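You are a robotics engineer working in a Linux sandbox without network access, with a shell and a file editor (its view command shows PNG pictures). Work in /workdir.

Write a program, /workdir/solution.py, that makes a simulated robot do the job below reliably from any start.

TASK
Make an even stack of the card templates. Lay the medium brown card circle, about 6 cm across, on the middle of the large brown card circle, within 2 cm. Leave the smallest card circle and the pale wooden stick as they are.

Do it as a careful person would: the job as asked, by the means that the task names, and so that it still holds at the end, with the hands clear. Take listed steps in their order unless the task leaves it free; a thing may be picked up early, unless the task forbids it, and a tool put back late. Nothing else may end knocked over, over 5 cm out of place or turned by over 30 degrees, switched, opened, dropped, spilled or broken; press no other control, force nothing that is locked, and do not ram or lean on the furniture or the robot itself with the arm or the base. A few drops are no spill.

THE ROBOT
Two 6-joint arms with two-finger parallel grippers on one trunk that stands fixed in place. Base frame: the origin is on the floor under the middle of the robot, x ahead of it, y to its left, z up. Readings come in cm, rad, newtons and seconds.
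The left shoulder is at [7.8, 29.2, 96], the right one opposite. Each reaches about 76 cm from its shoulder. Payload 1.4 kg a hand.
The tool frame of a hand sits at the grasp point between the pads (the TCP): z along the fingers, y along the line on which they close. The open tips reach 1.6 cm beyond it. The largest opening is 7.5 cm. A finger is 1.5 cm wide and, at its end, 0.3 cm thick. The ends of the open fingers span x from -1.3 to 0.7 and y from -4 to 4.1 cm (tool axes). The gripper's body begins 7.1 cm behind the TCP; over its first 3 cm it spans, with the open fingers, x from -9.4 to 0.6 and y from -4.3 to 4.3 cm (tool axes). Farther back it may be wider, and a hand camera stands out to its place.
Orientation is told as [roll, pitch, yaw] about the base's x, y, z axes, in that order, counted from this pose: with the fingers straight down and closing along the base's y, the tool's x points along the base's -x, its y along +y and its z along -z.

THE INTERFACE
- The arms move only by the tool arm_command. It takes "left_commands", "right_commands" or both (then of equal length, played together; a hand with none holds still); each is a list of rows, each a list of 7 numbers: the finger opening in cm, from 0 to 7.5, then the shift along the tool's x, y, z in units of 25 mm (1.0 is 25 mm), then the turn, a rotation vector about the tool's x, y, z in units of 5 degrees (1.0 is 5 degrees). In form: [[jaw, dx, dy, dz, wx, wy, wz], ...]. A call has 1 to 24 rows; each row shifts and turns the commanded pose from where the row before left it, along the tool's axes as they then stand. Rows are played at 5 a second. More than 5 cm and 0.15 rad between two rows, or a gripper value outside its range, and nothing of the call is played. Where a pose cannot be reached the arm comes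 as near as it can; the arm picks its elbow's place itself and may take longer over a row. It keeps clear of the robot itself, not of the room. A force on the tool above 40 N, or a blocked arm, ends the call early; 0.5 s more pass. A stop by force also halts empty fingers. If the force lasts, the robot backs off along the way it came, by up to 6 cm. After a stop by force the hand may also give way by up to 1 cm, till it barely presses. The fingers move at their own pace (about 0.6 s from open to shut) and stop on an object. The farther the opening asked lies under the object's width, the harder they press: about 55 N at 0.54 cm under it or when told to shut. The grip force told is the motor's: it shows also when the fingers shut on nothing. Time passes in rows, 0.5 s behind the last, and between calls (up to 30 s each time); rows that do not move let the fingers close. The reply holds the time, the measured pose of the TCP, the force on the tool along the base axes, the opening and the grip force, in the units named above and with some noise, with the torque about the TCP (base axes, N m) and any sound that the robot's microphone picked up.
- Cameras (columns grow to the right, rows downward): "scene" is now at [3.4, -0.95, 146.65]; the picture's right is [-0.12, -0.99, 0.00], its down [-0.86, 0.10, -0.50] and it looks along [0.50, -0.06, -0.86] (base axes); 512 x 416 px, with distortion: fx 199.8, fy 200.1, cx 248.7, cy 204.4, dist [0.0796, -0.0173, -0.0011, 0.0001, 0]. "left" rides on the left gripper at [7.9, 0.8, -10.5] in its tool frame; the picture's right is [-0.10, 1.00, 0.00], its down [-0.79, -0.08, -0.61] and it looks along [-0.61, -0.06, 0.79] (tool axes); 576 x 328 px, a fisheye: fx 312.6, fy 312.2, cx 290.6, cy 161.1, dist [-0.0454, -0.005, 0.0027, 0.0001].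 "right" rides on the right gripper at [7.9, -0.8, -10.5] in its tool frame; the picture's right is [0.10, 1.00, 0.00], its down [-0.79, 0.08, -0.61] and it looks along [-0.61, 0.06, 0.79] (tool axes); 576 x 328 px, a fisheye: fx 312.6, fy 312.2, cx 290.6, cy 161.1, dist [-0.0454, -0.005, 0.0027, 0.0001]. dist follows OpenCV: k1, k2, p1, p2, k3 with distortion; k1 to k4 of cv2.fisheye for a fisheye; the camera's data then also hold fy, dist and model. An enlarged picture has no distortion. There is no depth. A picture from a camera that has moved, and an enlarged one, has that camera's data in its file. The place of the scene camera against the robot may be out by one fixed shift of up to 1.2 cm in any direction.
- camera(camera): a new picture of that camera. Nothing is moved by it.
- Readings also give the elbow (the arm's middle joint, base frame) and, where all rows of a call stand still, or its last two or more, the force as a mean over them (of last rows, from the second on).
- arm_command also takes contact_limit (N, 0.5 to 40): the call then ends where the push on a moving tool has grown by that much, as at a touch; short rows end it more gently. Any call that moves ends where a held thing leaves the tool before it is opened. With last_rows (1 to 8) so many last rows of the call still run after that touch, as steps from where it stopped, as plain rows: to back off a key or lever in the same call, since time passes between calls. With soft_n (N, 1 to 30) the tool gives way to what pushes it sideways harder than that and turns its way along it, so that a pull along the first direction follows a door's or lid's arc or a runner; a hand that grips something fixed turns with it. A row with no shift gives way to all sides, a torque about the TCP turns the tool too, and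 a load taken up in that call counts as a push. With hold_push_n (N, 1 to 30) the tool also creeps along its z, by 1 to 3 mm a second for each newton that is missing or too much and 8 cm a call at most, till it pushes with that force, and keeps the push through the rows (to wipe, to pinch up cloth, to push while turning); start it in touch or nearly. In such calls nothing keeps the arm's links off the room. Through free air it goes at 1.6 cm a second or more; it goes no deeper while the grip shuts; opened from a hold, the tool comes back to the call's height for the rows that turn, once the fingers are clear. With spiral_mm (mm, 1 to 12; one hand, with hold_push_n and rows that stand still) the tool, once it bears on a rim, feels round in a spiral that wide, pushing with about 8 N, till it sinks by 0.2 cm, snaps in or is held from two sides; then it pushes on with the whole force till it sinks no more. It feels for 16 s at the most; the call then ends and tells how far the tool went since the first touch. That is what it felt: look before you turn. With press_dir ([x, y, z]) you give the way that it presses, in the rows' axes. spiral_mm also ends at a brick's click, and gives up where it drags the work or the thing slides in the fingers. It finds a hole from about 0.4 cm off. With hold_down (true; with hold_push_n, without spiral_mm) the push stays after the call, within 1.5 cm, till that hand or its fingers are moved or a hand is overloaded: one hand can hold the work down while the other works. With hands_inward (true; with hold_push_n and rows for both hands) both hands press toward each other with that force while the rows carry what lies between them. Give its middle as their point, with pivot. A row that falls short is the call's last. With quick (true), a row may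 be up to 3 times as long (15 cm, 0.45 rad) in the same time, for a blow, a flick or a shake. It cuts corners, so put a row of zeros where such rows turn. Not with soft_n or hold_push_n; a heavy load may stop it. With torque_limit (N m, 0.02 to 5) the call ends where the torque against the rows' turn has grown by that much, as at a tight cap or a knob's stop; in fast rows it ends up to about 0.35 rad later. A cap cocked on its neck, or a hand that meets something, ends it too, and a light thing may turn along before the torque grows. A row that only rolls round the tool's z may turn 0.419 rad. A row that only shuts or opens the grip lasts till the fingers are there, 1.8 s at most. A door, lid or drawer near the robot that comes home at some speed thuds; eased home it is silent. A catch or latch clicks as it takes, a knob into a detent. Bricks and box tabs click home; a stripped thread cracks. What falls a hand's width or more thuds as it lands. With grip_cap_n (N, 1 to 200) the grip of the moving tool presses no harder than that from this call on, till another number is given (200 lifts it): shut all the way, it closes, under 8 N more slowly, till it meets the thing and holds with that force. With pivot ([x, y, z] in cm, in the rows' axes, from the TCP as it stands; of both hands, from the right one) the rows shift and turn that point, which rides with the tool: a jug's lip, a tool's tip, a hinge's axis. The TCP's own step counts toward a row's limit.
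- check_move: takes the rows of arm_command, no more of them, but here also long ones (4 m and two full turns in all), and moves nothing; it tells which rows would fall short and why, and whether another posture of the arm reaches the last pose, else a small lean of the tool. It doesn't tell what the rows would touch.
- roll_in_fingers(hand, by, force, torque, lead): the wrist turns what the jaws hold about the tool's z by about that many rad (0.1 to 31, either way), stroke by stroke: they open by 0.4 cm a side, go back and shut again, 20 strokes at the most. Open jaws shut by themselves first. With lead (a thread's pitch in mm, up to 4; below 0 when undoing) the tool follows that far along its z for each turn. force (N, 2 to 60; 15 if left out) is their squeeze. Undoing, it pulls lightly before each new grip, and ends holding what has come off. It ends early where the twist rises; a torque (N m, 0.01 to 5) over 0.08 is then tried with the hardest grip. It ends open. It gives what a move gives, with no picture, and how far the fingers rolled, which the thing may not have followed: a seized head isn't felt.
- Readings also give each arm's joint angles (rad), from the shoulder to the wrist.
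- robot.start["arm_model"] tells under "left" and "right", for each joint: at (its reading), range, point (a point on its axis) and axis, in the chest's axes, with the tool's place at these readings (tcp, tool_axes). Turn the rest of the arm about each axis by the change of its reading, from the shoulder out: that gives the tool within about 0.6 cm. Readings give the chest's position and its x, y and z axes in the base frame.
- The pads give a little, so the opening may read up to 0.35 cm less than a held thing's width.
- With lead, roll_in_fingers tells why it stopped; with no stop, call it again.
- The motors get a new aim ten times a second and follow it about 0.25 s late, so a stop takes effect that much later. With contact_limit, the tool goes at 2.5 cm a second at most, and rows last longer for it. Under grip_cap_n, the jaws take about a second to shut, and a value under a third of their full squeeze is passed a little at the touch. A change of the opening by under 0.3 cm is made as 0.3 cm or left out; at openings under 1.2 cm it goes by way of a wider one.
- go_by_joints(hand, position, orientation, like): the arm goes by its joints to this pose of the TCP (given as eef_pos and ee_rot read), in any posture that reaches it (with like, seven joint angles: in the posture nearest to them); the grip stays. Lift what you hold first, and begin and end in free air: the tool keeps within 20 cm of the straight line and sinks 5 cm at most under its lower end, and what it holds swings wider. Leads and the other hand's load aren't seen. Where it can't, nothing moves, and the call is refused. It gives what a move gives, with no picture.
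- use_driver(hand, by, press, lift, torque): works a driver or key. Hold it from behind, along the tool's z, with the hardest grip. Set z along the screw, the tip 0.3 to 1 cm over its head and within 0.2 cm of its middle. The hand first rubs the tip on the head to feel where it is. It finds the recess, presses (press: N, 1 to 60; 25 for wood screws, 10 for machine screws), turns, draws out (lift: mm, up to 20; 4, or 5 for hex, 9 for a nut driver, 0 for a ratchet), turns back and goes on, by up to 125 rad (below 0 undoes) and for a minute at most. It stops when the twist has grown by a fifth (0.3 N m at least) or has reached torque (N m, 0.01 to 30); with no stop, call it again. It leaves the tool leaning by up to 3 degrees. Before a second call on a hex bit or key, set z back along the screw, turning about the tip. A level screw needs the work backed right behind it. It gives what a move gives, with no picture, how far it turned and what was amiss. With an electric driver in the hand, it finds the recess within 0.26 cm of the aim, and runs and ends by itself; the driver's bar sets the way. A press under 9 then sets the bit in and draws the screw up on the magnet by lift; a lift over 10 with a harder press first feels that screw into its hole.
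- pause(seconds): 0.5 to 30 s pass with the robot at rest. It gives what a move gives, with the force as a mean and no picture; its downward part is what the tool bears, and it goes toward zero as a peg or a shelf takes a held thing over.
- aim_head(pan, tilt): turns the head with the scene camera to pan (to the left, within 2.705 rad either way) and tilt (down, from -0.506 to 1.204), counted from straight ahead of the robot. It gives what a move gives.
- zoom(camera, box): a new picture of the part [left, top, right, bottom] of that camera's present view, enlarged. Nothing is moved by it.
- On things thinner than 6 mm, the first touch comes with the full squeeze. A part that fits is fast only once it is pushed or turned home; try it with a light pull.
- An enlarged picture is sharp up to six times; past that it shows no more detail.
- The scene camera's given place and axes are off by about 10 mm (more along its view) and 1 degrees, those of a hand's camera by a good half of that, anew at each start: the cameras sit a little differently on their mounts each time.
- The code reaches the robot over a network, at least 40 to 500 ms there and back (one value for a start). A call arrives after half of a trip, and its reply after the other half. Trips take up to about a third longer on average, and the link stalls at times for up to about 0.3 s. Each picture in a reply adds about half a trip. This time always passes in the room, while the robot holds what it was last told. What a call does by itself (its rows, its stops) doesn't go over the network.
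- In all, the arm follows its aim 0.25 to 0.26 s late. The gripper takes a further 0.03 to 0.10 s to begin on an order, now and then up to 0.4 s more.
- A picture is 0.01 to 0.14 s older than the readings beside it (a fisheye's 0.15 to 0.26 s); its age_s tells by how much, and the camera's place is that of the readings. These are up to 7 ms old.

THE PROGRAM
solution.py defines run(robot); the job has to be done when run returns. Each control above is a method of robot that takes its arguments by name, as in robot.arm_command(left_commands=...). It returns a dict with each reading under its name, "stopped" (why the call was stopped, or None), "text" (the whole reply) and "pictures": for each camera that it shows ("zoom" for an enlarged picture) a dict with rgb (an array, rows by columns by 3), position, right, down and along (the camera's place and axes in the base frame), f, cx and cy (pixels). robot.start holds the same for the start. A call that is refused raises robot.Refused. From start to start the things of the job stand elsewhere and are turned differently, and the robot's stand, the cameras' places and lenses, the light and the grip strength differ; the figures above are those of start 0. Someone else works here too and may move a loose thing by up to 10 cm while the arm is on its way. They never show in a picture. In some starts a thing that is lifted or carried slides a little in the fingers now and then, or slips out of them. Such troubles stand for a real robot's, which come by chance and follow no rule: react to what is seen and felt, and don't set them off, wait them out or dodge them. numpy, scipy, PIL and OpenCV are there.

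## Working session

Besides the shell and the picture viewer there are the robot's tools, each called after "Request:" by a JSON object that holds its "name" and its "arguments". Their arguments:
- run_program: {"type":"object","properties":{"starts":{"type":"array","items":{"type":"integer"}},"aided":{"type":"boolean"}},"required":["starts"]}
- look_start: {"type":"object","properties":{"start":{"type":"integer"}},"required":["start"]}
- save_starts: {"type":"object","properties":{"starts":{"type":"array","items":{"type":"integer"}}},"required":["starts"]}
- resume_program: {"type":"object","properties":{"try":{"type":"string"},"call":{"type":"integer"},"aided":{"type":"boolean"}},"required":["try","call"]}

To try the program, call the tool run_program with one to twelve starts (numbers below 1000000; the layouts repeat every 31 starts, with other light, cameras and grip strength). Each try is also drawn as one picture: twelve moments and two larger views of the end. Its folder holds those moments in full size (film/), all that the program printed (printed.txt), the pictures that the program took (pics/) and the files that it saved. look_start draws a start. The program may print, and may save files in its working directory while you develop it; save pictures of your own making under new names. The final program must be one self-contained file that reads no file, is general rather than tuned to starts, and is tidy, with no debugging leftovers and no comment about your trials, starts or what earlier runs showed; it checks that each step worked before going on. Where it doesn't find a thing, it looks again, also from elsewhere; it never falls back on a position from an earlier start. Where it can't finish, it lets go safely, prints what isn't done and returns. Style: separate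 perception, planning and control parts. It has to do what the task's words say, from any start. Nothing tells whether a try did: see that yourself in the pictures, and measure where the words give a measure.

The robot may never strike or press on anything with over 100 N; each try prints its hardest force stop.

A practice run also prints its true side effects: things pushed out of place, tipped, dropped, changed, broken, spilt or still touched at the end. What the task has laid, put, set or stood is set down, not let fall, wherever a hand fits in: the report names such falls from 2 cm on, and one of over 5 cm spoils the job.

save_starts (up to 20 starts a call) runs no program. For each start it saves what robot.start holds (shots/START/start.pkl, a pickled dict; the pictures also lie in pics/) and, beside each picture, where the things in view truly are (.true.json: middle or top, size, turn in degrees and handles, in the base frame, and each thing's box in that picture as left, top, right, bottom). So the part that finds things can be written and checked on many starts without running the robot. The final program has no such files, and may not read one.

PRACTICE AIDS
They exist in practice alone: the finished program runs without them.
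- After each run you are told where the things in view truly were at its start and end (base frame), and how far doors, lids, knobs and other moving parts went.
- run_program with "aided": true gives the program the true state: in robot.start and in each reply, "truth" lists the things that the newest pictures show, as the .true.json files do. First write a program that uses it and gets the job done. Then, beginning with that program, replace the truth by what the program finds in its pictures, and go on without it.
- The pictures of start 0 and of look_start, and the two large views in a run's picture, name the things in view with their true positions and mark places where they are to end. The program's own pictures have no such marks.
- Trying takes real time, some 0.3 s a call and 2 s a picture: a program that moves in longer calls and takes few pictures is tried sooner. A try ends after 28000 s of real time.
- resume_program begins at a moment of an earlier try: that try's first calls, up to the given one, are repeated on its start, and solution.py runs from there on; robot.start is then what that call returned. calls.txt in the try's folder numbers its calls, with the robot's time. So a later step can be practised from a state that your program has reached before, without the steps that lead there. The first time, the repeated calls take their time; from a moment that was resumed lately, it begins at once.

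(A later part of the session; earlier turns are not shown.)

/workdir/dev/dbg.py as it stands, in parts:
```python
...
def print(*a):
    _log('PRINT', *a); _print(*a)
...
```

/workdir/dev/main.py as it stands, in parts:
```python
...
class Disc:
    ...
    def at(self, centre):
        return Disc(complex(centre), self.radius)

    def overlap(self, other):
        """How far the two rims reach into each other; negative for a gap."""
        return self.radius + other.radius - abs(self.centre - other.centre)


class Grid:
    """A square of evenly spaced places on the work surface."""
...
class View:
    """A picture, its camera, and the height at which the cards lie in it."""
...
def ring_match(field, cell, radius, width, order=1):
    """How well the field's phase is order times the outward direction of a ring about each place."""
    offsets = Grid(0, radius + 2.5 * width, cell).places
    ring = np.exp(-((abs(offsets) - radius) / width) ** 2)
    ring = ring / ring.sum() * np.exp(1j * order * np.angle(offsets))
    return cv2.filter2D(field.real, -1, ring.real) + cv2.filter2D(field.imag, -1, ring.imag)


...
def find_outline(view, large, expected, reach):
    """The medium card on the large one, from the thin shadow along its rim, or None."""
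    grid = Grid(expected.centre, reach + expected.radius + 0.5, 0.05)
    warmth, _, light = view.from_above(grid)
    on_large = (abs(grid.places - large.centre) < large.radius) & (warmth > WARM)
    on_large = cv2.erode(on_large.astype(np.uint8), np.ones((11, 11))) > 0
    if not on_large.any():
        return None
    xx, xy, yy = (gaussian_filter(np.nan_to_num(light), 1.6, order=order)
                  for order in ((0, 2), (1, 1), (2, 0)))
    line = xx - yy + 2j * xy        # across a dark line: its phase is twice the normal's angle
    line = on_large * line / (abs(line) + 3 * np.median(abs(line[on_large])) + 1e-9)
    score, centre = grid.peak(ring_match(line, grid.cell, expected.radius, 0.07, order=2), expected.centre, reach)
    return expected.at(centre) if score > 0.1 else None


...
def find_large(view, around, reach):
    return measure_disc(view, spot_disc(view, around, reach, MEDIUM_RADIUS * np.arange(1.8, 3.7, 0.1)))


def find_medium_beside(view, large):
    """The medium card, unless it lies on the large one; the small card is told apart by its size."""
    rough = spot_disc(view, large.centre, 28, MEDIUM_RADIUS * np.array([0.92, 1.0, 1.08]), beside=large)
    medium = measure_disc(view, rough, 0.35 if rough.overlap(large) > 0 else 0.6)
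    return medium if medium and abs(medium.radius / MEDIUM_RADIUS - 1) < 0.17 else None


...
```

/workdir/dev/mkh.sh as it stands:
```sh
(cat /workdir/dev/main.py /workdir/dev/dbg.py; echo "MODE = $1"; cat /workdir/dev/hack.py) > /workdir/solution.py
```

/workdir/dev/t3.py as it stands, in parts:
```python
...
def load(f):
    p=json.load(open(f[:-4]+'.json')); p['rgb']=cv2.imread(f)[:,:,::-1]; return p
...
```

Request:
{"name": "run_program", "arguments": {"starts": [16,17,18,19,20]}}

```text
start 16: the program ran to its end; ended at 86 s after 88 calls; force stops 0; side effects: none; picture: runs/034_start16/film.png
truly, at the start (base frame, cm): medium card circle middle [45.5, 4.3, 75.3], its own corners [[43.3, 6.5, 75.3], [43.3, 2.2, 75.3], [47.7, 2.2, 75.3], [47.7, 6.5, 75.3]], 100% lying open; large card circle middle [33.0, -5.0, 75.3], its own corners [[27.3, 0.7, 75.3], [27.3, -10.7, 75.3], [38.7, -10.7, 75.3], [38.7, 0.7, 75.3]], 100% lying open; wooden stuffing stick middle [47.0, -7.7, 75.9], turned 160.0 degrees; small card circle middle [49.6, -1.1, 75.3], its own corners [[48.2, 0.3, 75.3], [48.2, -2.5, 75.3], [50.9, -2.5, 75.3], [50.9, 0.3, 75.3]], 100% lying open; lilac felt sheet middle [31.4, 16.4, 75.4], its own corners [[21.8, 27.4, 75.3], [19.7, 5.8, 75.1], [40.6, 3.3, 75.4], [39.8, 29.8, 75.4]], 100% lying open; pink felt sheet middle [32.2, 27.8, 75.4], its own corners [[20.7, 36.0, 75.1], [19.6, 22.8, 75.1], [39.0, 15.4, 75.5], [42.0, 42.1, 75.2]], 100% lying open; metal ruler middle [36.1, -18.3, 75.1], turned 14.0 degrees; short pencil middle [44.5, 14.5, 75.7], turned -78.0 degrees; cutting mat middle [39.6, 10.6, 75.1], turned -90.0 degrees; purple felt offcut middle [50.6, 22.2, 75.5], its own corners [[47.3, 32.8, 75.4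], [45.4, 12.1, 75.4], [57.5, 8.7, 75.4], [50.2, 35.2, 75.3]], 100% lying open; pink felt circle middle [30.0, -27.5, 75.1], its own corners [[27.9, -25.4, 75.1], [27.9, -29.6, 75.1], [32.1, -29.6, 75.1], [32.1, -25.4, 75.1]], 100% lying open; small white felt dot middle [36.5, -28.5, 75.1], its own corners [[35.1, -27.1, 75.1], [35.1, -29.9, 75.1], [37.9, -29.9, 75.1], [37.9, -27.1, 75.1]], 100% lying open; pink felt circle middle [22.8, -28.0, 75.1], its own corners [[20.7, -25.9, 75.1], [20.7, -30.1, 75.1], [24.9, -30.1, 75.1], [24.9, -25.9, 75.1]], 100% lying open; drawing compass middle [55.1, 24.9, 75.7], turned -90.0 degrees; doll leg middle [47.4, 39.6, 77.1], turned to -0.0 degrees (shut -12.0, open 85.0); lilac felt circle middle [30.0, -34.5, 75.1], its own corners [[27.9, -32.4, 75.1], [27.9, -36.6, 75.1], [32.1, -36.6, 75.1], [32.1, -32.4, 75.1]], 100% lying open
truly, at the end (base frame, cm): medium card circle middle [32.7, -5.0, 75.4], its own corners [[30.3, -3.1, 75.4], [30.8, -7.4, 75.4], [35.1, -6.9, 75.4], [34.6, -2.6, 75.4]], 100% lying open; large card circle middle [32.7, -5.0, 75.3], its own corners [[27.1, 0.8, 75.3], [26.9, -10.7, 75.3], [38.4, -10.8, 75.3], [38.5, 0.6, 75.3]], 100% lying open; wooden stuffing stick middle [47.0, -7.7, 75.9], turned 160.0 degrees; small card circle middle [49.5, -1.1, 75.3], its own corners [[48.2, 0.3, 75.3], [48.2, -2.5, 75.3], [50.9, -2.5, 75.3], [50.9, 0.3, 75.3]], 100% lying open; lilac felt circle middle [30.0, -34.5, 75.1], its own corners [[27.9, -32.4, 75.1], [27.9, -36.6, 75.1], [32.1, -36.6, 75.1], [32.1, -32.4, 75.1]], 100% lying open; pink felt circle middle [30.0, -27.5, 75.1], its own corners [[27.9, -25.4, 75.1], [27.9, -29.6, 75.1], [32.1, -29.6, 75.1], [32.1, -25.4, 75.1]], 100% lying open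; lilac felt circle middle [22.8, -35.0, 75.1], its own corners [[20.7, -32.9, 75.1], [20.7, -37.1, 75.1], [24.9, -37.1, 75.1], [24.9, -32.9, 75.1]], 100% lying open; pink felt circle middle [22.8, -28.0, 75.1], its own corners [[20.7, -25.9, 75.1], [20.7, -30.1, 75.1], [24.9, -30.1, 75.1], [24.9, -25.9, 75.1]], 100% lying open; pink felt sheet middle [32.2, 27.8, 75.4], its own corners [[20.7, 36.0, 75.1], [19.6, 22.8, 75.1], [39.0, 15.4, 75.5], [42.0, 42.1, 75.2]], 100% lying open; small white felt dot middle [36.5, -28.5, 75.1], its own corners [[35.1, -27.1, 75.1], [35.1, -29.9, 75.1], [37.9, -29.9, 75.1], [37.9, -27.1, 75.1]], 100% lying open; coral felt flower middle [28.8, -41.8, 75.1], its own corners [[27.1, -39.5, 75.1], [26.0, -42.7, 75.1], [31.5, -42.7, 75.1], [30.5, -39.5, 75.1]], 100% lying open; small purple felt dot middle [22.0, -41.0, 75.1], its own corners [[20.6, -39.6, 75.1], [20.6, -42.4, 75.1], [23.4, -42.4, 75.1], [23.4, -39.6, 75.1]], 100% lying open; light felt leaf middle [36.5, -37.1, 75.1], its own corners [[35.2, -34.5, 75.1], [35.8, -38.4, 75.1], [37.8, -39.5, 75.1], [37.2, -35.6, 75.1]], 100% lying open; glue gun switch middle [30.0, -58.0, 87.6], slid to 0.0 (shut 0.0, open 1.2); pink felt flower middle [23.0, -47.0, 75.1], its own corners [[21.3, -44.7, 75.1], [20.2, -47.9, 75.1], [25.7, -47.9, 75.1], [24.7, -44.7, 75.1]], 100% lying open; lilac felt sheet middle [31.4, 16.4, 75.4], its own corners [[21.8, 27.4, 75.3], [19.7, 5.8, 75.1], [40.6, 3.3, 75.4], [39.8, 29.8, 75.4]], 100% lying open
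truly, parts that move: doll leg turns from -12 (shut) to 85 (open) degrees: -0 at the start, -0 to -0 on the way, -0 at the end; compass leg turns from 8 (shut) to 90 (open) degrees: 48.1 at the start, 48.1 to 48.1 on the way, 48.1 at the end; glue gun switch slides from 0 (shut) to 12 (open) mm: 0 at the start, 0 to 0 on the way, 0 at the end
The medium card lies 0.1 cm from the middle of the large one.

start 17: the program ran to its end; ended at 103 s after 92 calls; force stops 0; side effects: none; picture: runs/034_start17/film.png
truly, at the start (base frame, cm): medium card circle middle [50.5, 4.3, 75.3], its own corners [[48.3, 6.5, 75.3], [48.3, 2.2, 75.3], [52.7, 2.2, 75.3], [52.7, 6.5, 75.3]], 100% lying open; large card circle middle [38.0, -5.0, 75.3], its own corners [[32.3, 0.7, 75.3], [32.3, -10.7, 75.3], [43.7, -10.7, 75.3], [43.7, 0.7, 75.3]], 100% lying open; wooden stuffing stick middle [54.9, -3.3, 75.9], turned 12.0 degrees; small card circle middle [54.6, -1.1, 75.3], its own corners [[53.2, 0.3, 75.3], [53.2, -2.5, 75.3], [55.9, -2.5, 75.3], [55.9, 0.3, 75.3]], 100% lying open; metal ruler middle [41.2, -18.2, 75.1], turned 14.0 degrees; lilac felt sheet middle [36.4, 16.4, 75.4], its own corners [[26.8, 27.4, 75.3], [24.7, 5.8, 75.1], [45.6, 3.3, 75.4], [44.8, 29.8, 75.4]], 100% lying open; pink felt circle middle [35.0, -27.5, 75.1], its own corners [[32.9, -25.4, 75.1], [32.9, -29.6, 75.1], [37.1, -29.6, 75.1], [37.1, -25.4, 75.1]], 100% lying open; cutting mat middle [44.6, 10.6, 75.1], turned -90.0 degrees; pink felt circle middle [27.8, -28.0, 75.1], its own corners [[25.7, -25.9, 75.1], [25.7, -30.1, 75.1], [29.9, -30.1, 75.1], [29.9, -25.9, 75.1]], 100% lying open; pink felt sheet middle [37.2, 27.8, 75.4], its own corners [[25.7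, 36.0, 75.1], [24.6, 22.8, 75.1], [44.0, 15.4, 75.5], [47.0, 42.1, 75.2]], 100% lying open; small white felt dot middle [41.5, -28.5, 75.1], its own corners [[40.1, -27.1, 75.1], [40.1, -29.9, 75.1], [42.9, -29.9, 75.1], [42.9, -27.1, 75.1]], 100% lying open; short pencil middle [49.5, 14.5, 75.7], turned -78.0 degrees; lilac felt circle middle [35.0, -34.5, 75.1], its own corners [[32.9, -32.4, 75.1], [32.9, -36.6, 75.1], [37.1, -36.6, 75.1], [37.1, -32.4, 75.1]], 100% lying open; lilac felt circle middle [27.8, -35.0, 75.1], its own corners [[25.7, -32.9, 75.1], [25.7, -37.1, 75.1], [29.9, -37.1, 75.1], [29.9, -32.9, 75.1]], 100% lying open; purple felt offcut middle [55.6, 22.2, 75.5], its own corners [[52.3, 32.8, 75.4], [50.4, 12.1, 75.4], [62.5, 8.7, 75.4], [55.2, 35.2, 75.3]], 100% lying open; light felt leaf middle [41.5, -37.0, 75.1], its own corners [[40.2, -34.5, 75.1], [40.8, -38.4, 75.1], [42.8, -39.5, 75.1], [42.2, -35.6, 75.1]], 100% lying open
truly, at the end (base frame, cm): medium card circle middle [37.7, -5.1, 75.4], its own corners [[35.3, -3.2, 75.4], [35.9, -7.5, 75.4], [40.1, -6.9, 75.4], [39.5, -2.6, 75.4]], 100% lying open; large card circle middle [37.8, -5.0, 75.3], its own corners [[32.1, 0.7, 75.3], [32.1, -10.8, 75.3], [43.6, -10.8, 75.3], [43.6, 0.7, 75.3]], 100% lying open; wooden stuffing stick middle [54.9, -3.3, 75.9], turned 12.0 degrees; small card circle middle [54.6, -1.1, 75.3], its own corners [[53.2, 0.3, 75.3], [53.2, -2.5, 75.3], [55.9, -2.5, 75.3], [55.9, 0.3, 75.3]], 100% lying open; lilac felt circle middle [27.8, -35.0, 75.1], its own corners [[25.7, -32.9, 75.1], [25.7, -37.1, 75.1], [29.9, -37.1, 75.1], [29.9, -32.9, 75.1]], 100% lying open; pink felt circle middle [27.8, -28.0, 75.1], its own corners [[25.7, -25.9,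 75.1], [25.7, -30.1, 75.1], [29.9, -30.1, 75.1], [29.9, -25.9, 75.1]], 100% lying open; lilac felt circle middle [35.0, -34.5, 75.1], its own corners [[32.9, -32.4, 75.1], [32.9, -36.6, 75.1], [37.1, -36.6, 75.1], [37.1, -32.4, 75.1]], 100% lying open; pink felt circle middle [35.0, -27.5, 75.1], its own corners [[32.9, -25.4, 75.1], [32.9, -29.6, 75.1], [37.1, -29.6, 75.1], [37.1, -25.4, 75.1]], 100% lying open; small purple felt dot middle [27.0, -41.0, 75.1], its own corners [[25.6, -39.6, 75.1], [25.6, -42.4, 75.1], [28.4, -42.4, 75.1], [28.4, -39.6, 75.1]], 100% lying open; pink felt sheet middle [37.2, 27.8, 75.4], its own corners [[25.7, 36.0, 75.1], [24.6, 22.8, 75.1], [44.0, 15.4, 75.5], [47.0, 42.1, 75.2]], 100% lying open; coral felt flower middle [33.8, -41.8, 75.1], its own corners [[32.1, -39.5, 75.1], [31.0, -42.7, 75.1], [36.6, -42.7, 75.1], [35.5, -39.5, 75.1]], 100% lying open; small white felt dot middle [41.5, -28.5, 75.1], its own corners [[40.1, -27.1, 75.1], [40.1, -29.9, 75.1], [42.9, -29.9, 75.1], [42.9, -27.1, 75.1]], 100% lying open; pink felt flower middle [28.0, -47.0, 75.1], its own corners [[26.3, -44.7, 75.1], [25.2, -47.9, 75.1], [30.8, -47.9, 75.1], [29.7, -44.7, 75.1]], 100% lying open; light felt leaf middle [41.5, -37.0, 75.1], its own corners [[40.2, -34.5, 75.1], [40.8, -38.4, 75.1], [42.8, -39.5, 75.1], [42.2, -35.6, 75.1]], 100% lying open; glue gun switch middle [35.0, -58.0, 87.6], slid to 0.0 (shut 0.0, open 1.2); lilac felt sheet middle [36.4, 16.4, 75.4], its own corners [[26.8, 27.4, 75.3], [24.7, 5.8, 75.1], [45.6, 3.3, 75.4], [44.8, 29.8, 75.4]], 100% lying open
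truly, parts that move: doll leg turns from -12 (shut) to 85 (open) degrees: -0 at the start, -0 to -0 on the way, -0 at the end; glue gun trigger slides from 0 (shut) to 12 (open) mm: -0 at the start, -0 to -0 on the way, -0 at the end; glue gun switch slides from 0 (shut) to 12 (open) mm: 0 at the start, 0 to 0 on the way, 0 at the end; compass leg turns from 8 (shut) to 90 (open) degrees: 48.1 at the start, 48.1 to 48.1 on the way, 48.1 at the end
The medium card lies 0.2 cm from the middle of the large one.

start 18: the program ran to its end; ended at 88 s after 94 calls; force stops 0; side effects: none; picture: runs/034_start18/film.png
truly, at the start (base frame, cm): medium card circle middle [45.5, 9.3, 75.3], its own corners [[43.3, 11.5, 75.3], [43.3, 7.2, 75.3], [47.7, 7.2, 75.3], [47.7, 11.5, 75.3]], 100% lying open; large card circle middle [33.0, 0.0, 75.3], its own corners [[27.3, 5.7, 75.3], [27.3, -5.7, 75.3], [38.7, -5.7, 75.3], [38.7, 5.7, 75.3]], 100% lying open; wooden stuffing stick middle [46.3, 0.2, 75.9], turned -122.0 degrees; small card circle middle [49.6, 3.9, 75.3], its own corners [[48.2, 5.3, 75.3], [48.2, 2.5, 75.3], [50.9, 2.5, 75.3], [51.0, 5.3, 75.3]], 100% lying open; metal ruler middle [36.1, -13.3, 75.1], turned 14.0 degrees; pink felt circle middle [30.0, -22.5, 75.1], its own corners [[27.9, -20.4, 75.1], [27.9, -24.6, 75.1], [32.1, -24.6, 75.1], [32.1, -20.4, 75.1]], 100% lying open; lilac felt sheet middle [31.4, 21.4, 75.4], its own corners [[21.8, 32.4, 75.3], [19.7, 10.8, 75.1], [40.6, 8.3, 75.4], [39.8, 34.8, 75.4]], 100% lying open; small white felt dot middle [36.5, -23.5, 75.1], its own corners [[35.1, -22.1, 75.1], [35.1, -24.9, 75.1], [37.9, -24.9, 75.1], [37.9, -22.1, 75.1]], 100% lying open; cutting mat middle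 [39.6, 15.6, 75.1], turned -90.0 degrees; pink felt circle middle [22.8, -23.0, 75.1], its own corners [[20.7, -20.9, 75.1], [20.7, -25.1, 75.1], [24.9, -25.1, 75.1], [24.9, -20.9, 75.1]], 100% lying open; pink felt sheet middle [32.2, 32.8, 75.4], its own corners [[20.8, 41.0, 75.1], [19.6, 27.8, 75.1], [39.0, 20.4, 75.5], [42.0, 47.1, 75.2]], 100% lying open; short pencil middle [44.5, 19.5, 75.7], turned -78.0 degrees; lilac felt circle middle [30.0, -29.5, 75.1], its own corners [[27.9, -27.4, 75.1], [27.9, -31.6, 75.1], [32.1, -31.6, 75.1], [32.1, -27.4, 75.1]], 100% lying open; lilac felt circle middle [22.8, -30.0, 75.1], its own corners [[20.7, -27.9, 75.1], [20.7, -32.1, 75.1], [24.9, -32.1, 75.1], [24.9, -27.9, 75.1]], 100% lying open; light felt leaf middle [36.5, -32.1, 75.1], its own corners [[35.2, -29.5, 75.1], [35.8, -33.4, 75.1], [37.8, -34.5, 75.1], [37.2, -30.6, 75.1]], 100% lying open; doll bonnet middle [51.0, -27.4, 75.8], its own corners [[45.6, -21.6, 75.1], [45.6, -33.4, 75.1], [56.4, -33.4, 75.1], [56.4, -21.6, 75.1]], 94% lying open
truly, at the end (base frame, cm): medium card circle middle [32.8, 0.4, 75.4], its own corners [[30.4, 2.4, 75.4], [30.8, -1.9, 75.4], [35.1, -1.5, 75.4], [34.7, 2.8, 75.4]], 100% lying open; large card circle middle [33.0, 0.2, 75.3], its own corners [[27.2, 5.9, 75.3], [27.3, -5.5, 75.3], [38.7, -5.5, 75.3], [38.7, 6.0, 75.3]], 100% lying open; wooden stuffing stick middle [46.3, 0.1, 75.9], turned -122.0 degrees; small card circle middle [49.6, 3.9, 75.3], its own corners [[48.2, 5.3, 75.3], [48.2, 2.5, 75.3], [50.9, 2.5, 75.3], [51.0, 5.3, 75.3]], 100% lying open; glue gun switch middle [30.0, -53.0, 87.6], slid to 0.0 (shut 0.0, open 1.2); lilac felt circle middle [30.0, -29.5, 75.1], its own corners [[27.9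, -27.4, 75.1], [27.9, -31.6, 75.1], [32.1, -31.6, 75.1], [32.1, -27.4, 75.1]], 100% lying open; lilac felt circle middle [22.8, -30.0, 75.1], its own corners [[20.7, -27.9, 75.1], [20.7, -32.1, 75.1], [24.9, -32.1, 75.1], [24.9, -27.9, 75.1]], 100% lying open; pink felt sheet middle [32.2, 32.8, 75.4], its own corners [[20.8, 41.0, 75.1], [19.6, 27.8, 75.1], [39.0, 20.4, 75.5], [42.0, 47.1, 75.2]], 100% lying open; coral felt flower middle [28.8, -36.8, 75.1], its own corners [[27.1, -34.5, 75.1], [26.0, -37.7, 75.1], [31.6, -37.7, 75.1], [30.5, -34.5, 75.1]], 100% lying open; small purple felt dot middle [22.0, -36.0, 75.1], its own corners [[20.6, -34.6, 75.1], [20.6, -37.4, 75.1], [23.4, -37.4, 75.1], [23.4, -34.6, 75.1]], 100% lying open; glue gun trigger middle [30.0, -51.2, 82.1], slid to -0.0 (shut 0.0, open 1.2); light felt leaf middle [36.5, -32.1, 75.1], its own corners [[35.2, -29.5, 75.1], [35.8, -33.4, 75.1], [37.8, -34.5, 75.1], [37.2, -30.6, 75.1]], 100% lying open; pink felt circle middle [30.0, -22.5, 75.1], its own corners [[27.9, -20.4, 75.1], [27.9, -24.6, 75.1], [32.1, -24.6, 75.1], [32.1, -20.4, 75.1]], 100% lying open; pink felt circle middle [22.8, -23.0, 75.1], its own corners [[20.7, -20.9, 75.1], [20.7, -25.1, 75.1], [24.9, -25.1, 75.1], [24.9, -20.9, 75.1]], 100% lying open; pink felt flower middle [23.0, -42.0, 75.1], its own corners [[21.3, -39.7, 75.1], [20.2, -42.9, 75.1], [25.7, -42.9, 75.1], [24.7, -39.7, 75.1]], 100% lying open; lilac felt sheet middle [31.4, 21.4, 75.4], its own corners [[21.8, 32.4, 75.3], [19.7, 10.8, 75.1], [40.6, 8.3, 75.4], [39.8, 34.7, 75.4]], 100% lying open
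truly, parts that move: glue gun trigger slides from 0 (shut) to 12 (open) mm: -0 at the start, -0 to -0 on the way, -0 at the end; compass leg turns from 8 (shut) to 90 (open) degrees: 48.1 at the start, 48.1 to 48.1 on the way, 48.1 at the end; glue gun switch slides from 0 (shut) to 12 (open) mm: 0 at the start, 0 to 0 on the way, 0 at the end
The medium card lies 0.4 cm from the middle of the large one.

start 19: the program ran to its end; ended at 114 s after 85 calls; force stops 0; side effects: none; picture: runs/034_start19/film.png
truly, at the start (base frame, cm): medium card circle middle [50.5, 9.3, 75.3], its own corners [[48.3, 11.5, 75.3], [48.3, 7.2, 75.3], [52.7, 7.2, 75.3], [52.7, 11.5, 75.3]], 100% lying open; large card circle middle [38.0, 0.0, 75.3], its own corners [[32.3, 5.7, 75.3], [32.3, -5.7, 75.3], [43.7, -5.7, 75.3], [43.7, 5.7, 75.3]], 100% lying open; wooden stuffing stick middle [58.6, 4.1, 75.9], turned 82.0 degrees; small card circle middle [54.6, 3.9, 75.3], its own corners [[53.2, 5.3, 75.3], [53.2, 2.5, 75.3], [55.9, 2.5, 75.3], [55.9, 5.3, 75.3]], 100% lying open; lilac felt sheet middle [36.4, 21.4, 75.4], its own corners [[26.8, 32.4, 75.3], [24.7, 10.8, 75.1], [45.6, 8.3, 75.4], [44.8, 34.8, 75.4]], 100% lying open; metal ruler middle [41.2, -13.2, 75.1], turned 14.0 degrees; pink felt sheet middle [37.2, 32.8, 75.4], its own corners [[25.7, 41.0, 75.1], [24.6, 27.8, 75.1], [44.0, 20.4, 75.5], [47.0, 47.1, 75.2]], 100% lying open; pink felt circle middle [35.0, -22.5, 75.1], its own corners [[32.9, -20.4, 75.1], [32.9, -24.6, 75.1], [37.1, -24.6, 75.1], [37.1, -20.4, 75.1]], 100% lying open; pink felt circle middle [27.8, -23.0, 75.1], its own corners [[25.7, -20.9, 75.1], [25.7, -25.1, 75.1], [29.9, -25.1, 75.1], [29.9,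 -20.9, 75.1]], 100% lying open; cutting mat middle [44.6, 15.6, 75.1], turned -90.0 degrees; small white felt dot middle [41.5, -23.5, 75.1], its own corners [[40.1, -22.1, 75.1], [40.1, -24.9, 75.1], [42.9, -24.9, 75.1], [42.9, -22.1, 75.1]], 100% lying open; short pencil middle [49.5, 19.5, 75.7], turned -78.0 degrees; lilac felt circle middle [35.0, -29.5, 75.1], its own corners [[32.9, -27.4, 75.1], [32.9, -31.6, 75.1], [37.1, -31.6, 75.1], [37.1, -27.4, 75.1]], 100% lying open; lilac felt circle middle [27.8, -30.0, 75.1], its own corners [[25.7, -27.9, 75.1], [25.7, -32.1, 75.1], [29.9, -32.1, 75.1], [29.9, -27.9, 75.1]], 100% lying open; purple felt offcut middle [55.6, 27.2, 75.5], its own corners [[52.3, 37.8, 75.4], [50.4, 17.1, 75.4], [62.5, 13.7, 75.4], [55.2, 40.2, 75.3]], 100% lying open; light felt leaf middle [41.5, -32.0, 75.1], its own corners [[40.2, -29.5, 75.1], [40.8, -33.4, 75.1], [42.8, -34.5, 75.1], [42.2, -30.6, 75.1]], 100% lying open
truly, at the end (base frame, cm): medium card circle middle [37.3, -0.2, 75.4], its own corners [[35.2, 2.0, 75.4], [35.1, -2.3, 75.4], [39.4, -2.5, 75.4], [39.5, 1.9, 75.4]], 100% lying open; large card circle middle [37.5, -0.2, 75.3], its own corners [[31.7, 5.5, 75.3], [31.8, -6.0, 75.3], [43.2, -5.9, 75.3], [43.1, 5.6, 75.3]], 100% lying open; wooden stuffing stick middle [58.6, 4.0, 75.9], turned 82.0 degrees; small card circle middle [54.5, 3.9, 75.3], its own corners [[53.2, 5.2, 75.3], [53.2, 2.5, 75.3], [55.9, 2.5, 75.3], [55.9, 5.2, 75.3]], 100% lying open; lilac felt circle middle [27.8, -30.0, 75.1], its own corners [[25.7, -27.9, 75.1], [25.7, -32.1, 75.1], [29.9, -32.1, 75.1], [29.9, -27.9, 75.1]], 100% lying open; small purple felt dot middle [27.0, -36.0, 75.1], its own corners [[25.6, -34.6, 75.1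], [25.6, -37.4, 75.1], [28.4, -37.4, 75.1], [28.4, -34.6, 75.1]], 100% lying open; glue gun switch middle [35.0, -53.0, 87.6], slid to 0.0 (shut 0.0, open 1.2); lilac felt circle middle [35.0, -29.5, 75.1], its own corners [[32.9, -27.4, 75.1], [32.9, -31.6, 75.1], [37.1, -31.6, 75.1], [37.1, -27.4, 75.1]], 100% lying open; coral felt flower middle [33.8, -36.8, 75.1], its own corners [[32.1, -34.5, 75.1], [31.0, -37.7, 75.1], [36.6, -37.7, 75.1], [35.5, -34.5, 75.1]], 100% lying open; pink felt circle middle [27.8, -23.0, 75.1], its own corners [[25.7, -20.9, 75.1], [25.7, -25.1, 75.1], [29.9, -25.1, 75.1], [29.9, -20.9, 75.1]], 100% lying open; pink felt flower middle [28.0, -42.0, 75.1], its own corners [[26.3, -39.7, 75.1], [25.2, -42.9, 75.1], [30.8, -42.9, 75.1], [29.7, -39.7, 75.1]], 100% lying open; pink felt sheet middle [37.2, 32.8, 75.4], its own corners [[25.7, 41.0, 75.1], [24.6, 27.8, 75.1], [44.0, 20.4, 75.5], [47.0, 47.1, 75.2]], 100% lying open; glue gun trigger middle [35.0, -51.2, 82.1], slid to -0.0 (shut 0.0, open 1.2); pink felt circle middle [35.0, -22.5, 75.1], its own corners [[32.9, -20.4, 75.1], [32.9, -24.6, 75.1], [37.1, -24.6, 75.1], [37.1, -20.4, 75.1]], 100% lying open; lilac felt sheet middle [36.4, 21.4, 75.4], its own corners [[26.8, 32.4, 75.3], [24.7, 10.8, 75.1], [45.6, 8.3, 75.4], [44.8, 34.8, 75.4]], 100% lying open; light felt leaf middle [41.5, -32.0, 75.1], its own corners [[40.2, -29.5, 75.1], [40.8, -33.4, 75.1], [42.8, -34.5, 75.1], [42.2, -30.6, 75.1]], 100% lying open
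truly, parts that move: glue gun switch slides from 0 (shut) to 12 (open) mm: 0 at the start, 0 to 0 on the way, 0 at the end; compass leg turns from 8 (shut) to 90 (open) degrees: 48.1 at the start, 48.1 to 48.1 on the way, 48.1 at the end; glue gun trigger slides from 0 (shut) to 12 (open) mm: -0 at the start, -0 to -0 on the way, -0 at the end
The medium card lies 0.3 cm from the middle of the large one.

start 20: the program ran to its end; ended at 101 s after 93 calls; force stops 0; side effects: none; picture: runs/034_start20/film.png
truly, at the start (base frame, cm): medium card circle middle [45.5, -0.7, 75.3], its own corners [[43.3, 1.5, 75.3], [43.3, -2.8, 75.3], [47.7, -2.8, 75.3], [47.7, 1.5, 75.3]], 100% lying open; large card circle middle [33.0, -10.0, 75.3], its own corners [[27.3, -4.3, 75.3], [27.3, -15.7, 75.3], [38.7, -15.7, 75.3], [38.7, -4.3, 75.3]], 100% lying open; wooden stuffing stick middle [50.1, -12.0, 75.9], turned 7.0 degrees; small card circle middle [49.6, -6.1, 75.3], its own corners [[48.2, -4.7, 75.3], [48.2, -7.5, 75.3], [50.9, -7.5, 75.3], [50.9, -4.7, 75.3]], 100% lying open; lilac felt sheet middle [31.4, 11.4, 75.4], its own corners [[21.8, 22.4, 75.3], [19.7, 0.8, 75.1], [40.6, -1.7, 75.4], [39.8, 24.8, 75.4]], 100% lying open; pink felt sheet middle [32.2, 22.8, 75.4], its own corners [[20.7, 31.0, 75.1], [19.6, 17.8, 75.1], [39.0, 10.4, 75.5], [42.0, 37.1, 75.2]], 100% lying open; metal ruler middle [36.1, -23.3, 75.1], turned 14.0 degrees; cutting mat middle [39.6, 5.6, 75.1], turned -90.0 degrees; short pencil middle [44.5, 9.5, 75.7], turned -78.0 degrees; pink felt circle middle [30.0, -32.5, 75.1], its own corners [[27.9, -30.4, 75.1], [27.9, -34.6, 75.1], [32.1, -34.6, 75.1], [32.1, -30.4, 75.1]], 100% lying open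; purple felt offcut middle [50.6, 17.2, 75.5], its own corners [[47.3, 27.8, 75.4], [45.4, 7.1, 75.4], [57.5, 3.7, 75.4], [50.2, 30.2, 75.3]], 100% lying open; pink felt circle middle [22.8, -33.0, 75.1], its own corners [[20.7, -30.9, 75.1], [20.7, -35.1, 75.1], [24.9, -35.1, 75.1], [24.9, -30.9, 75.1]], 100% lying open; small white felt dot middle [36.5, -33.5, 75.1], its own corners [[35.1, -32.1, 75.1], [35.1, -34.9, 75.1], [37.9, -34.9, 75.1], [37.9, -32.1, 75.1]], 100% lying open; drawing compass middle [55.1, 19.9, 75.7], turned -90.0 degrees; doll leg middle [47.4, 34.6, 77.1], turned to -0.0 degrees (shut -12.0, open 85.0); lilac felt circle middle [30.0, -39.5, 75.1], its own corners [[27.9, -37.4, 75.1], [27.9, -41.6, 75.1], [32.1, -41.6, 75.1], [32.1, -37.4, 75.1]], 100% lying open
truly, at the end (base frame, cm): medium card circle middle [32.5, -10.0, 75.4], its own corners [[29.9, -8.3, 75.4], [30.8, -12.5, 75.4], [35.1, -11.7, 75.4], [34.2, -7.4, 75.4]], 100% lying open; large card circle middle [32.8, -10.0, 75.3], its own corners [[27.1, -4.3, 75.3], [27.1, -15.8, 75.3], [38.6, -15.8, 75.3], [38.5, -4.3, 75.3]], 100% lying open; wooden stuffing stick middle [50.0, -12.0, 75.9], turned 7.0 degrees; small card circle middle [49.5, -6.1, 75.3], its own corners [[48.2, -4.8, 75.3], [48.2, -7.5, 75.3], [50.9, -7.5, 75.3], [50.9, -4.8, 75.3]], 100% lying open; pink felt circle middle [30.0, -32.5, 75.1], its own corners [[27.9, -30.4, 75.1], [27.9, -34.6, 75.1], [32.1, -34.6, 75.1], [32.1, -30.4, 75.1]], 100% lying open; pink felt circle middle [22.8, -33.0, 75.1], its own corners [[20.7, -30.9, 75.1], [20.7, -35.1, 75.1], [24.9, -35.1, 75.1], [24.9, -30.9, 75.1]], 100% lying open; lilac felt circle middle [30.0, -39.5, 75.1], its own corners [[27.9, -37.4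, 75.1], [27.9, -41.6, 75.1], [32.1, -41.6, 75.1], [32.1, -37.4, 75.1]], 100% lying open; pink felt sheet middle [32.2, 22.8, 75.4], its own corners [[20.7, 31.0, 75.1], [19.6, 17.8, 75.1], [39.0, 10.4, 75.5], [42.0, 37.1, 75.2]], 100% lying open; lilac felt circle middle [22.8, -40.0, 75.1], its own corners [[20.7, -37.9, 75.1], [20.7, -42.1, 75.1], [24.9, -42.1, 75.1], [24.9, -37.9, 75.1]], 100% lying open; small white felt dot middle [36.5, -33.5, 75.1], its own corners [[35.1, -32.1, 75.1], [35.1, -34.9, 75.1], [37.9, -34.9, 75.1], [37.9, -32.1, 75.1]], 100% lying open; metal ruler middle [36.1, -23.3, 75.1], turned 14.0 degrees; blue felt offcut middle [37.1, 41.1, 75.1], its own corners [[27.7, 36.6, 75.1], [25.5, 31.8, 75.1], [43.6, 33.7, 75.1], [44.7, 59.1, 75.1]], 100% lying open; light felt leaf middle [36.5, -42.1, 75.1], its own corners [[35.1, -39.5, 75.1], [35.8, -43.4, 75.1], [37.8, -44.5, 75.1], [37.2, -40.6, 75.1]], 100% lying open; small purple felt dot middle [22.0, -46.0, 75.1], its own corners [[20.6, -44.6, 75.1], [20.6, -47.4, 75.1], [23.4, -47.4, 75.1], [23.4, -44.6, 75.1]], 100% lying open; coral felt flower middle [28.8, -46.8, 75.1], its own corners [[27.1, -44.5, 75.1], [26.0, -47.7, 75.1], [31.5, -47.7, 75.1], [30.5, -44.5, 75.1]], 100% lying open; doll leg middle [47.4, 34.6, 77.1], turned to -0.0 degrees (shut -12.0, open 85.0)
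truly, parts that move: doll leg turns from -12 (shut) to 85 (open) degrees: -0 at the start, -0 to -0 on the way, -0 at the end; doll ear turns from -60 (shut) to 60 (open) degrees: 0.1 at the start, 0.1 to 0.1 on the way, 0.1 at the end; near doll arm turns from -40 (shut) to 170 (open) degrees: 0 at the start, 0 to 0 on the way, 0 at the end; compass leg turns from 8 (shut) to 90 (open) degrees: 48.1 at the start, 48.1 to 48.1 on the way, 48.1 at the end
The medium card lies 0.4 cm from the middle of the large one.
```

```bash
cd /workdir; ls runs/034_start16 runs/034_start16/pics | head -40; cat > dev/t17.py <<'EOF'
# outline score against the best false peak, head camera close-ups
import pickle,sys,glob,re,numpy as np,cv2,importlib
sys.path.insert(0,'/workdir/dev'); m=importlib.import_module(sys.argv[1] if len(sys.argv)>1 else 'main')
c=lambda z:f"({z.real:.1f},{z.imag:.1f})"
last={}
pk=m.Grid.peak
def peak(s,image,around,reach):
    r=pk(s,image,around,reach); last['true']=r[0]
    last['false']=pk(s,np.where(abs(s.places-r[1])>0.6,image,-1),around,reach)[0]
    last['far']=pk(s,np.where(abs(s.places-r[1])>2.0,image,-1),around,reach)[0]; return r
m.Grid.peak=peak
for f in sorted(glob.glob('/workdir/runs/*/dbg.pkl')):
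    d=pickle.load(open(f,'rb')); P=d['pics']
    if len(P)<3 or 'scene' not in P[-3][1]: continue
    v=m.View(P[-2][1]['zoom']); L=m.find_large(v,m.WORK_AREA,m.WORK_REACH)
    O=m.find_outline(m.View(P[-1][1]['zoom']),L,m.Disc(L.centre,3.03*L.radius/8.12),L.radius)
    print(f.split('/')[-2],P[-1][1]['zoom']['rgb'].shape,O and c(O.centre-L.centre),' '.join(f"{k}={x:.3f}" for k,x in last.items()))
EOF
python dev/t17.py
```

```text
runs/034_start16:
calls.txt
film
film.png
pics
printed.txt
solution.py

runs/034_start16/pics:
000_left.json
000_left.png
000_right.json
000_right.png
000_scene.json
000_scene.png
007_scene.json
007_scene.png
008_zoom.json
008_zoom.png
010_left.json
010_left.png
012_left.json
012_left.png
015_left.json
015_left.png
016_zoom.json
016_zoom.png
024_left.json
024_left.png
028_left.json
028_left.png
031_left.json
031_left.png
037_left.json
037_left.png
043_left.json
043_left.png
055_right.json
055_right.png
057_right.json
022_start1 (416, 512, 3) (-0.0,0.1) true=0.194 false=0.081 far=0.081
023_start0 (416, 512, 3) (-0.1,0.2) true=0.271 false=0.077 far=0.077
023_start7 (416, 512, 3) (0.0,0.1) true=0.208 false=0.079 far=0.079
024_start11 (416, 512, 3) (-0.1,0.1) true=0.230 false=0.079 far=0.079
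024_start4 (416, 512, 3) (-0.1,0.3) true=0.196 false=0.070 far=0.070
027_start12 (416, 512, 3) (0.0,0.2) true=0.198 false=0.071 far=0.071
027_start3 (416, 512, 3) (-0.1,0.2) true=0.224 false=0.078 far=0.078
027_start5 (416, 512, 3) (0.1,0.2) true=0.234 false=0.075 far=0.075
027_start8 (416, 512, 3) (-0.1,0.1) true=0.195 false=0.061 far=0.061
028_start0 (416, 512, 3) (-0.2,0.2) true=0.304 false=0.079 far=0.079
028_start12 (416, 512, 3) (0.1,0.1) true=0.203 false=0.069 far=0.069
028_start13 (416, 512, 3) (0.1,0.1) true=0.249 false=0.080 far=0.080
028_start15 (416, 512, 3) (0.1,0.2) true=0.279 false=0.072 far=0.072
029_start10 (416, 512, 3) (0.2,0.0) true=0.273 false=0.074 far=0.074
029_start14 (416, 512, 3) (0.1,0.2) true=0.222 false=0.074 far=0.074
029_start33 (416, 512, 3) (0.3,0.2) true=0.242 false=0.073 far=0.073
029_start9 (416, 512, 3) (0.1,0.1) true=0.278 false=0.078 far=0.078
030_start40 (416, 512, 3) (0.1,0.0) true=0.280 false=0.083 far=0.083
030_start43 (416, 512, 3) (0.1,-0.2) true=0.218 false=0.070 far=0.070
031_start31 (416, 512, 3) (-0.2,0.2) true=0.273 false=0.082 far=0.082
031_start36 (416, 512, 3) (0.1,0.2) true=0.220 false=0.072 far=0.072
032_start32 (416, 512, 3) (0.1,0.1) true=0.248 false=0.083 far=0.083
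032_start38 (416, 512, 3) (0.1,0.1) true=0.226 false=0.078 far=0.078
033_start62 (416, 512, 3) (0.1,0.3) true=0.251 false=0.068 far=0.068
033_start63 (416, 512, 3) (-0.1,0.2) true=0.205 false=0.092 far=0.092
```

View /workdir/runs/034_start18/film.png

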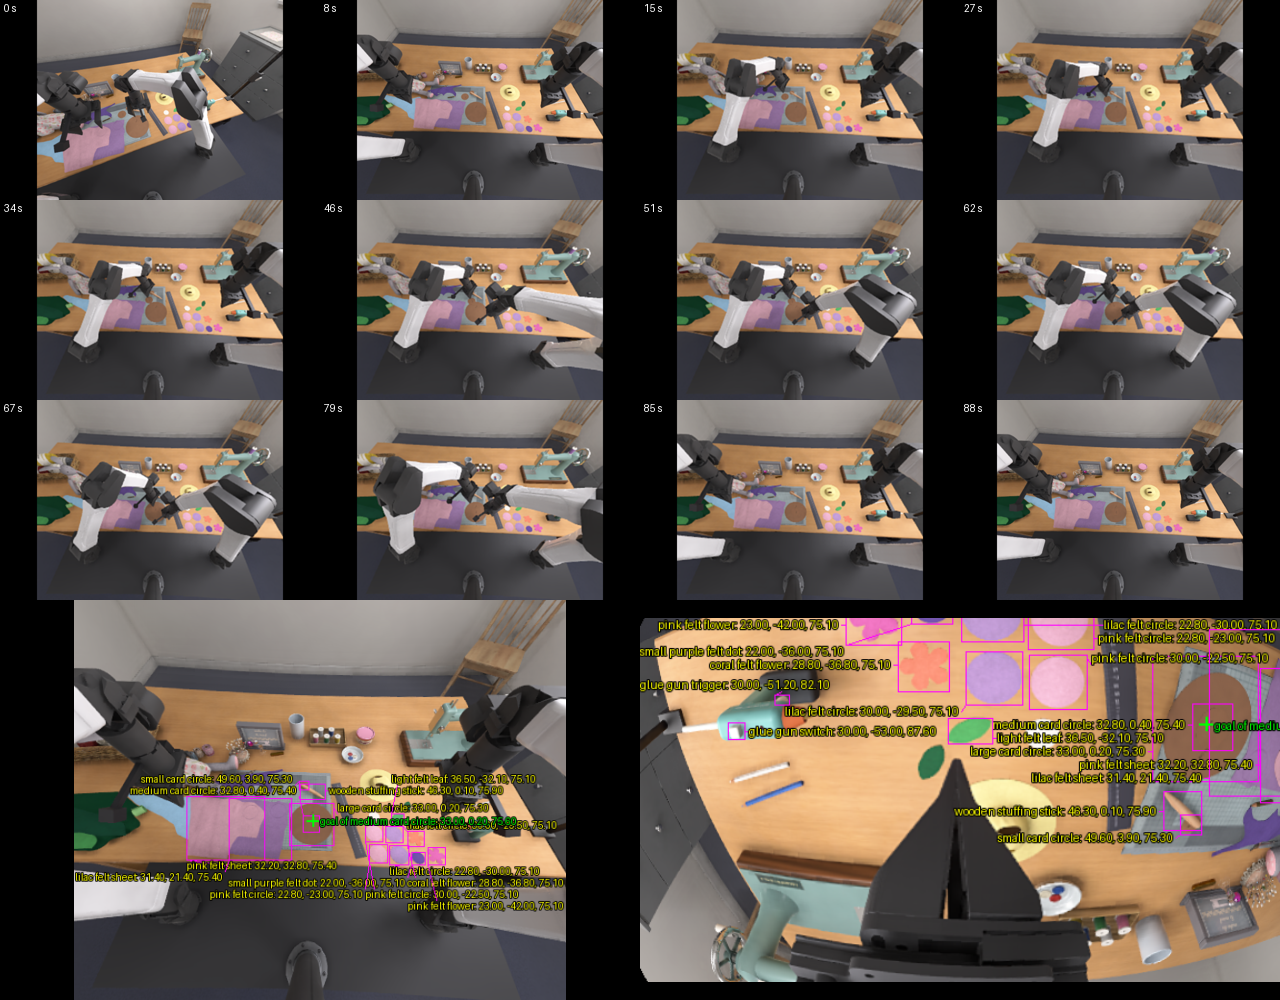

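```bash
cd /workdir; python - <<'EOF'
p='dev/main.py'; s=open(p).read()
s=s.replace('''    score, centre = grid.peak(ring_match(line, grid.cell, expected.radius, 0.07, order=2), expected.centre, reach)
    return expected.at(centre) if score > 0.1 else None
''','''    match = np.max([ring_match(line, grid.cell, expected.radius + extra, 0.07, order=2)
                    for extra in (-0.07, 0, 0.07)], axis=0)
    score, centre = grid.peak(match, expected.centre, reach)
    return expected.at(centre) if score > 0.12 else None
''')
open(p,'w').write(s)
EOF
python dev/t17.py | awk '{print $1,$5,$6,$7}' | column -c 200
cat > dev/t18.py <<'EOF'
import sys,pickle,glob,re,numpy as np
sys.path.insert(0,'/workdir/dev'); import main as m
last={}
pk=m.Grid.peak
def peak(s,*a):
    r=pk(s,*a); last['s']=r[0]; return r
m.Grid.peak=peak
for f in sorted(glob.glob('/workdir/runs/02[7-9]*/dbg.pkl')+glob.glob('/workdir/runs/03*/dbg.pkl')):
    d=pickle.load(open(f,'rb')); pics=dict(d['pics']); out=[]
    for s in d['states']:
        (side,p),=pics[s['n']].items()
        L,M=m.Disc(*s['large']),m.Disc(*s['medium'])
        if side!='left' or M.overlap(L)<3.6: continue
        v=m.View(p,s['height']); v.origin=s['origin']; v.axes=s['axes']
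        m.find_outline(v,L,M,1.0); out.append(f"{M.overlap(L):.1f}:{last['s']:.2f}")
    print(f.split('/')[-2],' '.join(out))
EOF
python dev/t18.py
```

```text
027_start12 4.1:0.19 4.1:0.04 4.1:0.14 4.3:0.20 4.5:0.17 4.5:0.17 8.0:0.29 10.8:0.27 11.2:0.29
027_start3 4.1:0.15 7.2:0.27 10.8:0.25 11.3:0.27
027_start5 4.3:0.16 7.5:0.30 11.0:0.28
027_start8 4.0:0.16 7.3:0.31 10.8:0.31 11.2:0.30
028_start0 3.9:0.20 7.4:0.38 10.7:0.37 11.2:0.38
028_start12 4.0:0.18 7.4:0.33 10.8:0.30 11.0:0.29
028_start13 4.2:0.19 7.6:0.35 11.0:0.34 11.4:0.34
028_start15 4.3:0.20 7.6:0.35 11.1:0.34
029_start10 3.8:0.17 6.9:0.34 10.0:0.32 10.8:0.34 10.8:0.34 10.9:0.34
029_start14 4.1:0.17 7.6:0.35 11.0:0.33
029_start33 4.3:0.17 7.2:0.28 10.6:0.28
029_start9 4.1:0.19 7.6:0.34 11.0:0.31
030_start40 4.1:0.23 7.6:0.37 8.6:0.36 8.5:0.38 8.5:0.39 8.5:0.34 8.6:0.34 10.7:0.38
030_start43 4.2:0.16 7.6:0.33 8.9:0.32 8.9:0.17 8.9:0.33 9.0:0.29 9.0:0.29 11.2:0.32
031_start31 4.2:0.18 7.4:0.30 10.7:0.27 11.2:0.29
031_start36 4.3:0.16 7.6:0.33 11.0:0.33
032_start32 3.8:0.05 4.5:0.17 4.6:0.17 4.5:0.16 4.6:0.08 4.6:0.07 4.3:0.15 4.6:0.15 4.6:0.17 4.6:0.17 4.6:0.16 7.8:0.30 11.0:0.29
032_start38 4.7:0.13 7.9:0.18 10.8:0.23
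033_start62 4.1:0.19 7.7:0.32 11.2:0.32
033_start63 4.1:0.18 7.8:0.37 11.0:0.38bash: column: command not found
```

```bash
cd /workdir; python - <<'EOF'
p='dev/main.py'; s=open(p).read()
s=s.replace('''    score, centre = grid.peak(match, expected.centre, reach)
    return expected.at(centre) if score > 0.12 else None
''','''    share_on_large = ring_match(on_large + 0j, grid.cell, expected.radius, 0.07, order=0)
    score, centre = grid.peak(match / np.sqrt(np.maximum(share_on_large, 0.4)), expected.centre, reach)
    return expected.at(centre) if score > 0.13 else None
''')
open(p,'w').write(s)
EOF
python dev/t17.py | awk '{printf "%s %s %s | ", $1,$6,$7} NR%3==0{print ""}'; echo; python dev/t18.py
```

```text
022_start1 true=0.416 false=0.087 | 023_start0 true=0.422 false=0.094 | 023_start7 true=0.387 false=0.098 | 
024_start11 true=0.465 false=0.105 | 024_start4 true=0.393 false=0.088 | 027_start12 true=0.336 false=0.081 | 
027_start3 true=0.436 false=0.091 | 027_start5 true=0.365 false=0.093 | 027_start8 true=0.282 false=0.090 | 
028_start0 true=0.442 false=0.086 | 028_start12 true=0.329 false=0.087 | 028_start13 true=0.473 false=0.100 | 
028_start15 true=0.406 false=0.086 | 029_start10 true=0.476 false=0.095 | 029_start14 true=0.419 false=0.093 | 
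029_start33 true=0.459 false=0.096 | 029_start9 true=0.481 false=0.098 | 030_start40 true=0.496 false=0.101 | 
030_start43 true=0.441 false=0.094 | 031_start31 true=0.441 false=0.091 | 031_start36 true=0.411 false=0.093 | 
032_start32 true=0.524 false=0.111 | 032_start38 true=0.494 false=0.093 | 033_start62 true=0.429 false=0.085 | 
033_start63 true=0.450 false=0.108 | 
027_start12 4.1:0.27 4.1:0.07 4.1:0.19 4.3:0.27 4.5:0.23 4.5:0.23 8.0:0.32 10.8:0.29 11.2:0.31
027_start3 4.1:0.21 7.2:0.29 10.8:0.26 11.3:0.28
027_start5 4.3:0.21 7.5:0.30 11.0:0.28
027_start8 4.0:0.23 7.3:0.33 10.8:0.33 11.2:0.31
028_start0 3.9:0.29 7.4:0.38 10.7:0.37 11.2:0.38
028_start12 4.0:0.25 7.4:0.36 10.8:0.33 11.0:0.32
028_start13 4.2:0.27 7.6:0.35 11.0:0.34 11.4:0.34
028_start15 4.3:0.28 7.6:0.35 11.1:0.34
029_start10 3.8:0.24 6.9:0.37 10.0:0.35 10.8:0.37 10.8:0.37 10.9:0.37
029_start14 4.1:0.24 7.6:0.36 11.0:0.33
029_start33 4.3:0.23 7.2:0.31 10.6:0.30
029_start9 4.1:0.26 7.6:0.35 11.0:0.31
030_start40 4.1:0.32 7.6:0.39 8.6:0.38 8.5:0.38 8.5:0.39 8.5:0.36 8.6:0.36 10.7:0.40
030_start43 4.2:0.22 7.6:0.36 8.9:0.35 8.9:0.20 8.9:0.33 9.0:0.32 9.0:0.32 11.2:0.34
031_start31 4.2:0.25 7.4:0.30 10.7:0.27 11.2:0.29
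031_start36 4.3:0.22 7.6:0.36 11.0:0.35
032_start32 3.8:0.07 4.5:0.23 4.6:0.22 4.5:0.21 4.6:0.10 4.6:0.11 4.3:0.21 4.6:0.20 4.6:0.23 4.6:0.23 4.6:0.20 7.8:0.32 11.0:0.31
032_start38 4.7:0.16 7.9:0.19 10.8:0.24
033_start62 4.1:0.26 7.7:0.32 11.2:0.32
033_start63 4.1:0.25 7.8:0.37 11.0:0.38
```

```bash
cd /workdir; cat > dev/t19.py <<'EOF'
import pickle,sys,glob,re,numpy as np,cv2
sys.path.insert(0,'/workdir/dev'); import main as m
rm=m.ring_match; got={}
def ring(field,cell,radius,width,order=1):
    if order==2: got['f']=field
    return rm(field,cell,radius,width,order)
m.ring_match=ring
for f in sorted(glob.glob('/workdir/runs/*/dbg.pkl')):
    d=pickle.load(open(f,'rb')); P=d['pics']
    if len(P)<3 or 'scene' not in P[-3][1]: continue
    v=m.View(P[1][1]['zoom']); L0=m.find_large(v,m.WORK_AREA,m.WORK_REACH); r=m.find_medium_beside(v,L0).radius
    v=m.View(P[-2][1]['zoom']); L=m.find_large(v,m.WORK_AREA,m.WORK_REACH)
    m.find_outline(m.View(P[-1][1]['zoom']),L,m.Disc(L.centre,r),L.radius)
    print(f.split('/')[-2],f"{r:.2f}",' '.join(f"{rm(got['f'],0.05,r+e,0.07,2).max():.2f}" for e in (-0.21,-0.14,-0.07,0,0.07,0.14)))
EOF
python dev/t19.py
```

```text
022_start1 3.07 0.13 0.15 0.18 0.16 0.32 0.44
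023_start0 3.05 0.14 0.16 0.20 0.25 0.41 0.42
023_start7 3.03 0.12 0.13 0.14 0.16 0.31 0.39
024_start11 2.99 0.14 0.12 0.14 0.19 0.45 0.44
024_start4 3.00 0.13 0.14 0.15 0.19 0.39 0.37
027_start12 3.02 0.13 0.15 0.19 0.19 0.29 0.33
027_start3 3.11 0.13 0.12 0.16 0.20 0.42 0.44
027_start5 3.05 0.17 0.16 0.20 0.22 0.36 0.36
027_start8 3.03 0.12 0.12 0.16 0.18 0.24 0.30
028_start0 3.05 0.14 0.16 0.22 0.26 0.43 0.39
028_start12 3.02 0.15 0.13 0.18 0.21 0.28 0.33
028_start13 3.13 0.13 0.14 0.16 0.21 0.45 0.42
028_start15 3.08 0.18 0.17 0.21 0.27 0.41 0.36
029_start10 3.01 0.12 0.14 0.17 0.22 0.44 0.42
029_start14 3.06 0.13 0.12 0.15 0.18 0.38 0.41
029_start33 2.94 0.14 0.14 0.17 0.17 0.37 0.44
029_start9 3.03 0.17 0.15 0.16 0.23 0.43 0.43
030_start40 2.97 0.16 0.15 0.18 0.22 0.47 0.43
030_start43 3.10 0.14 0.12 0.16 0.18 0.41 0.41
031_start31 3.03 0.14 0.15 0.15 0.22 0.40 0.43
031_start36 3.00 0.15 0.16 0.16 0.18 0.34 0.43
032_start32 3.01 0.14 0.14 0.14 0.15 0.36 0.54
032_start38 3.00 0.12 0.12 0.14 0.15 0.43 0.48
033_start62 3.09 0.12 0.12 0.15 0.17 0.37 0.40
033_start63 3.02 0.14 0.15 0.18 0.19 0.33 0.49
```

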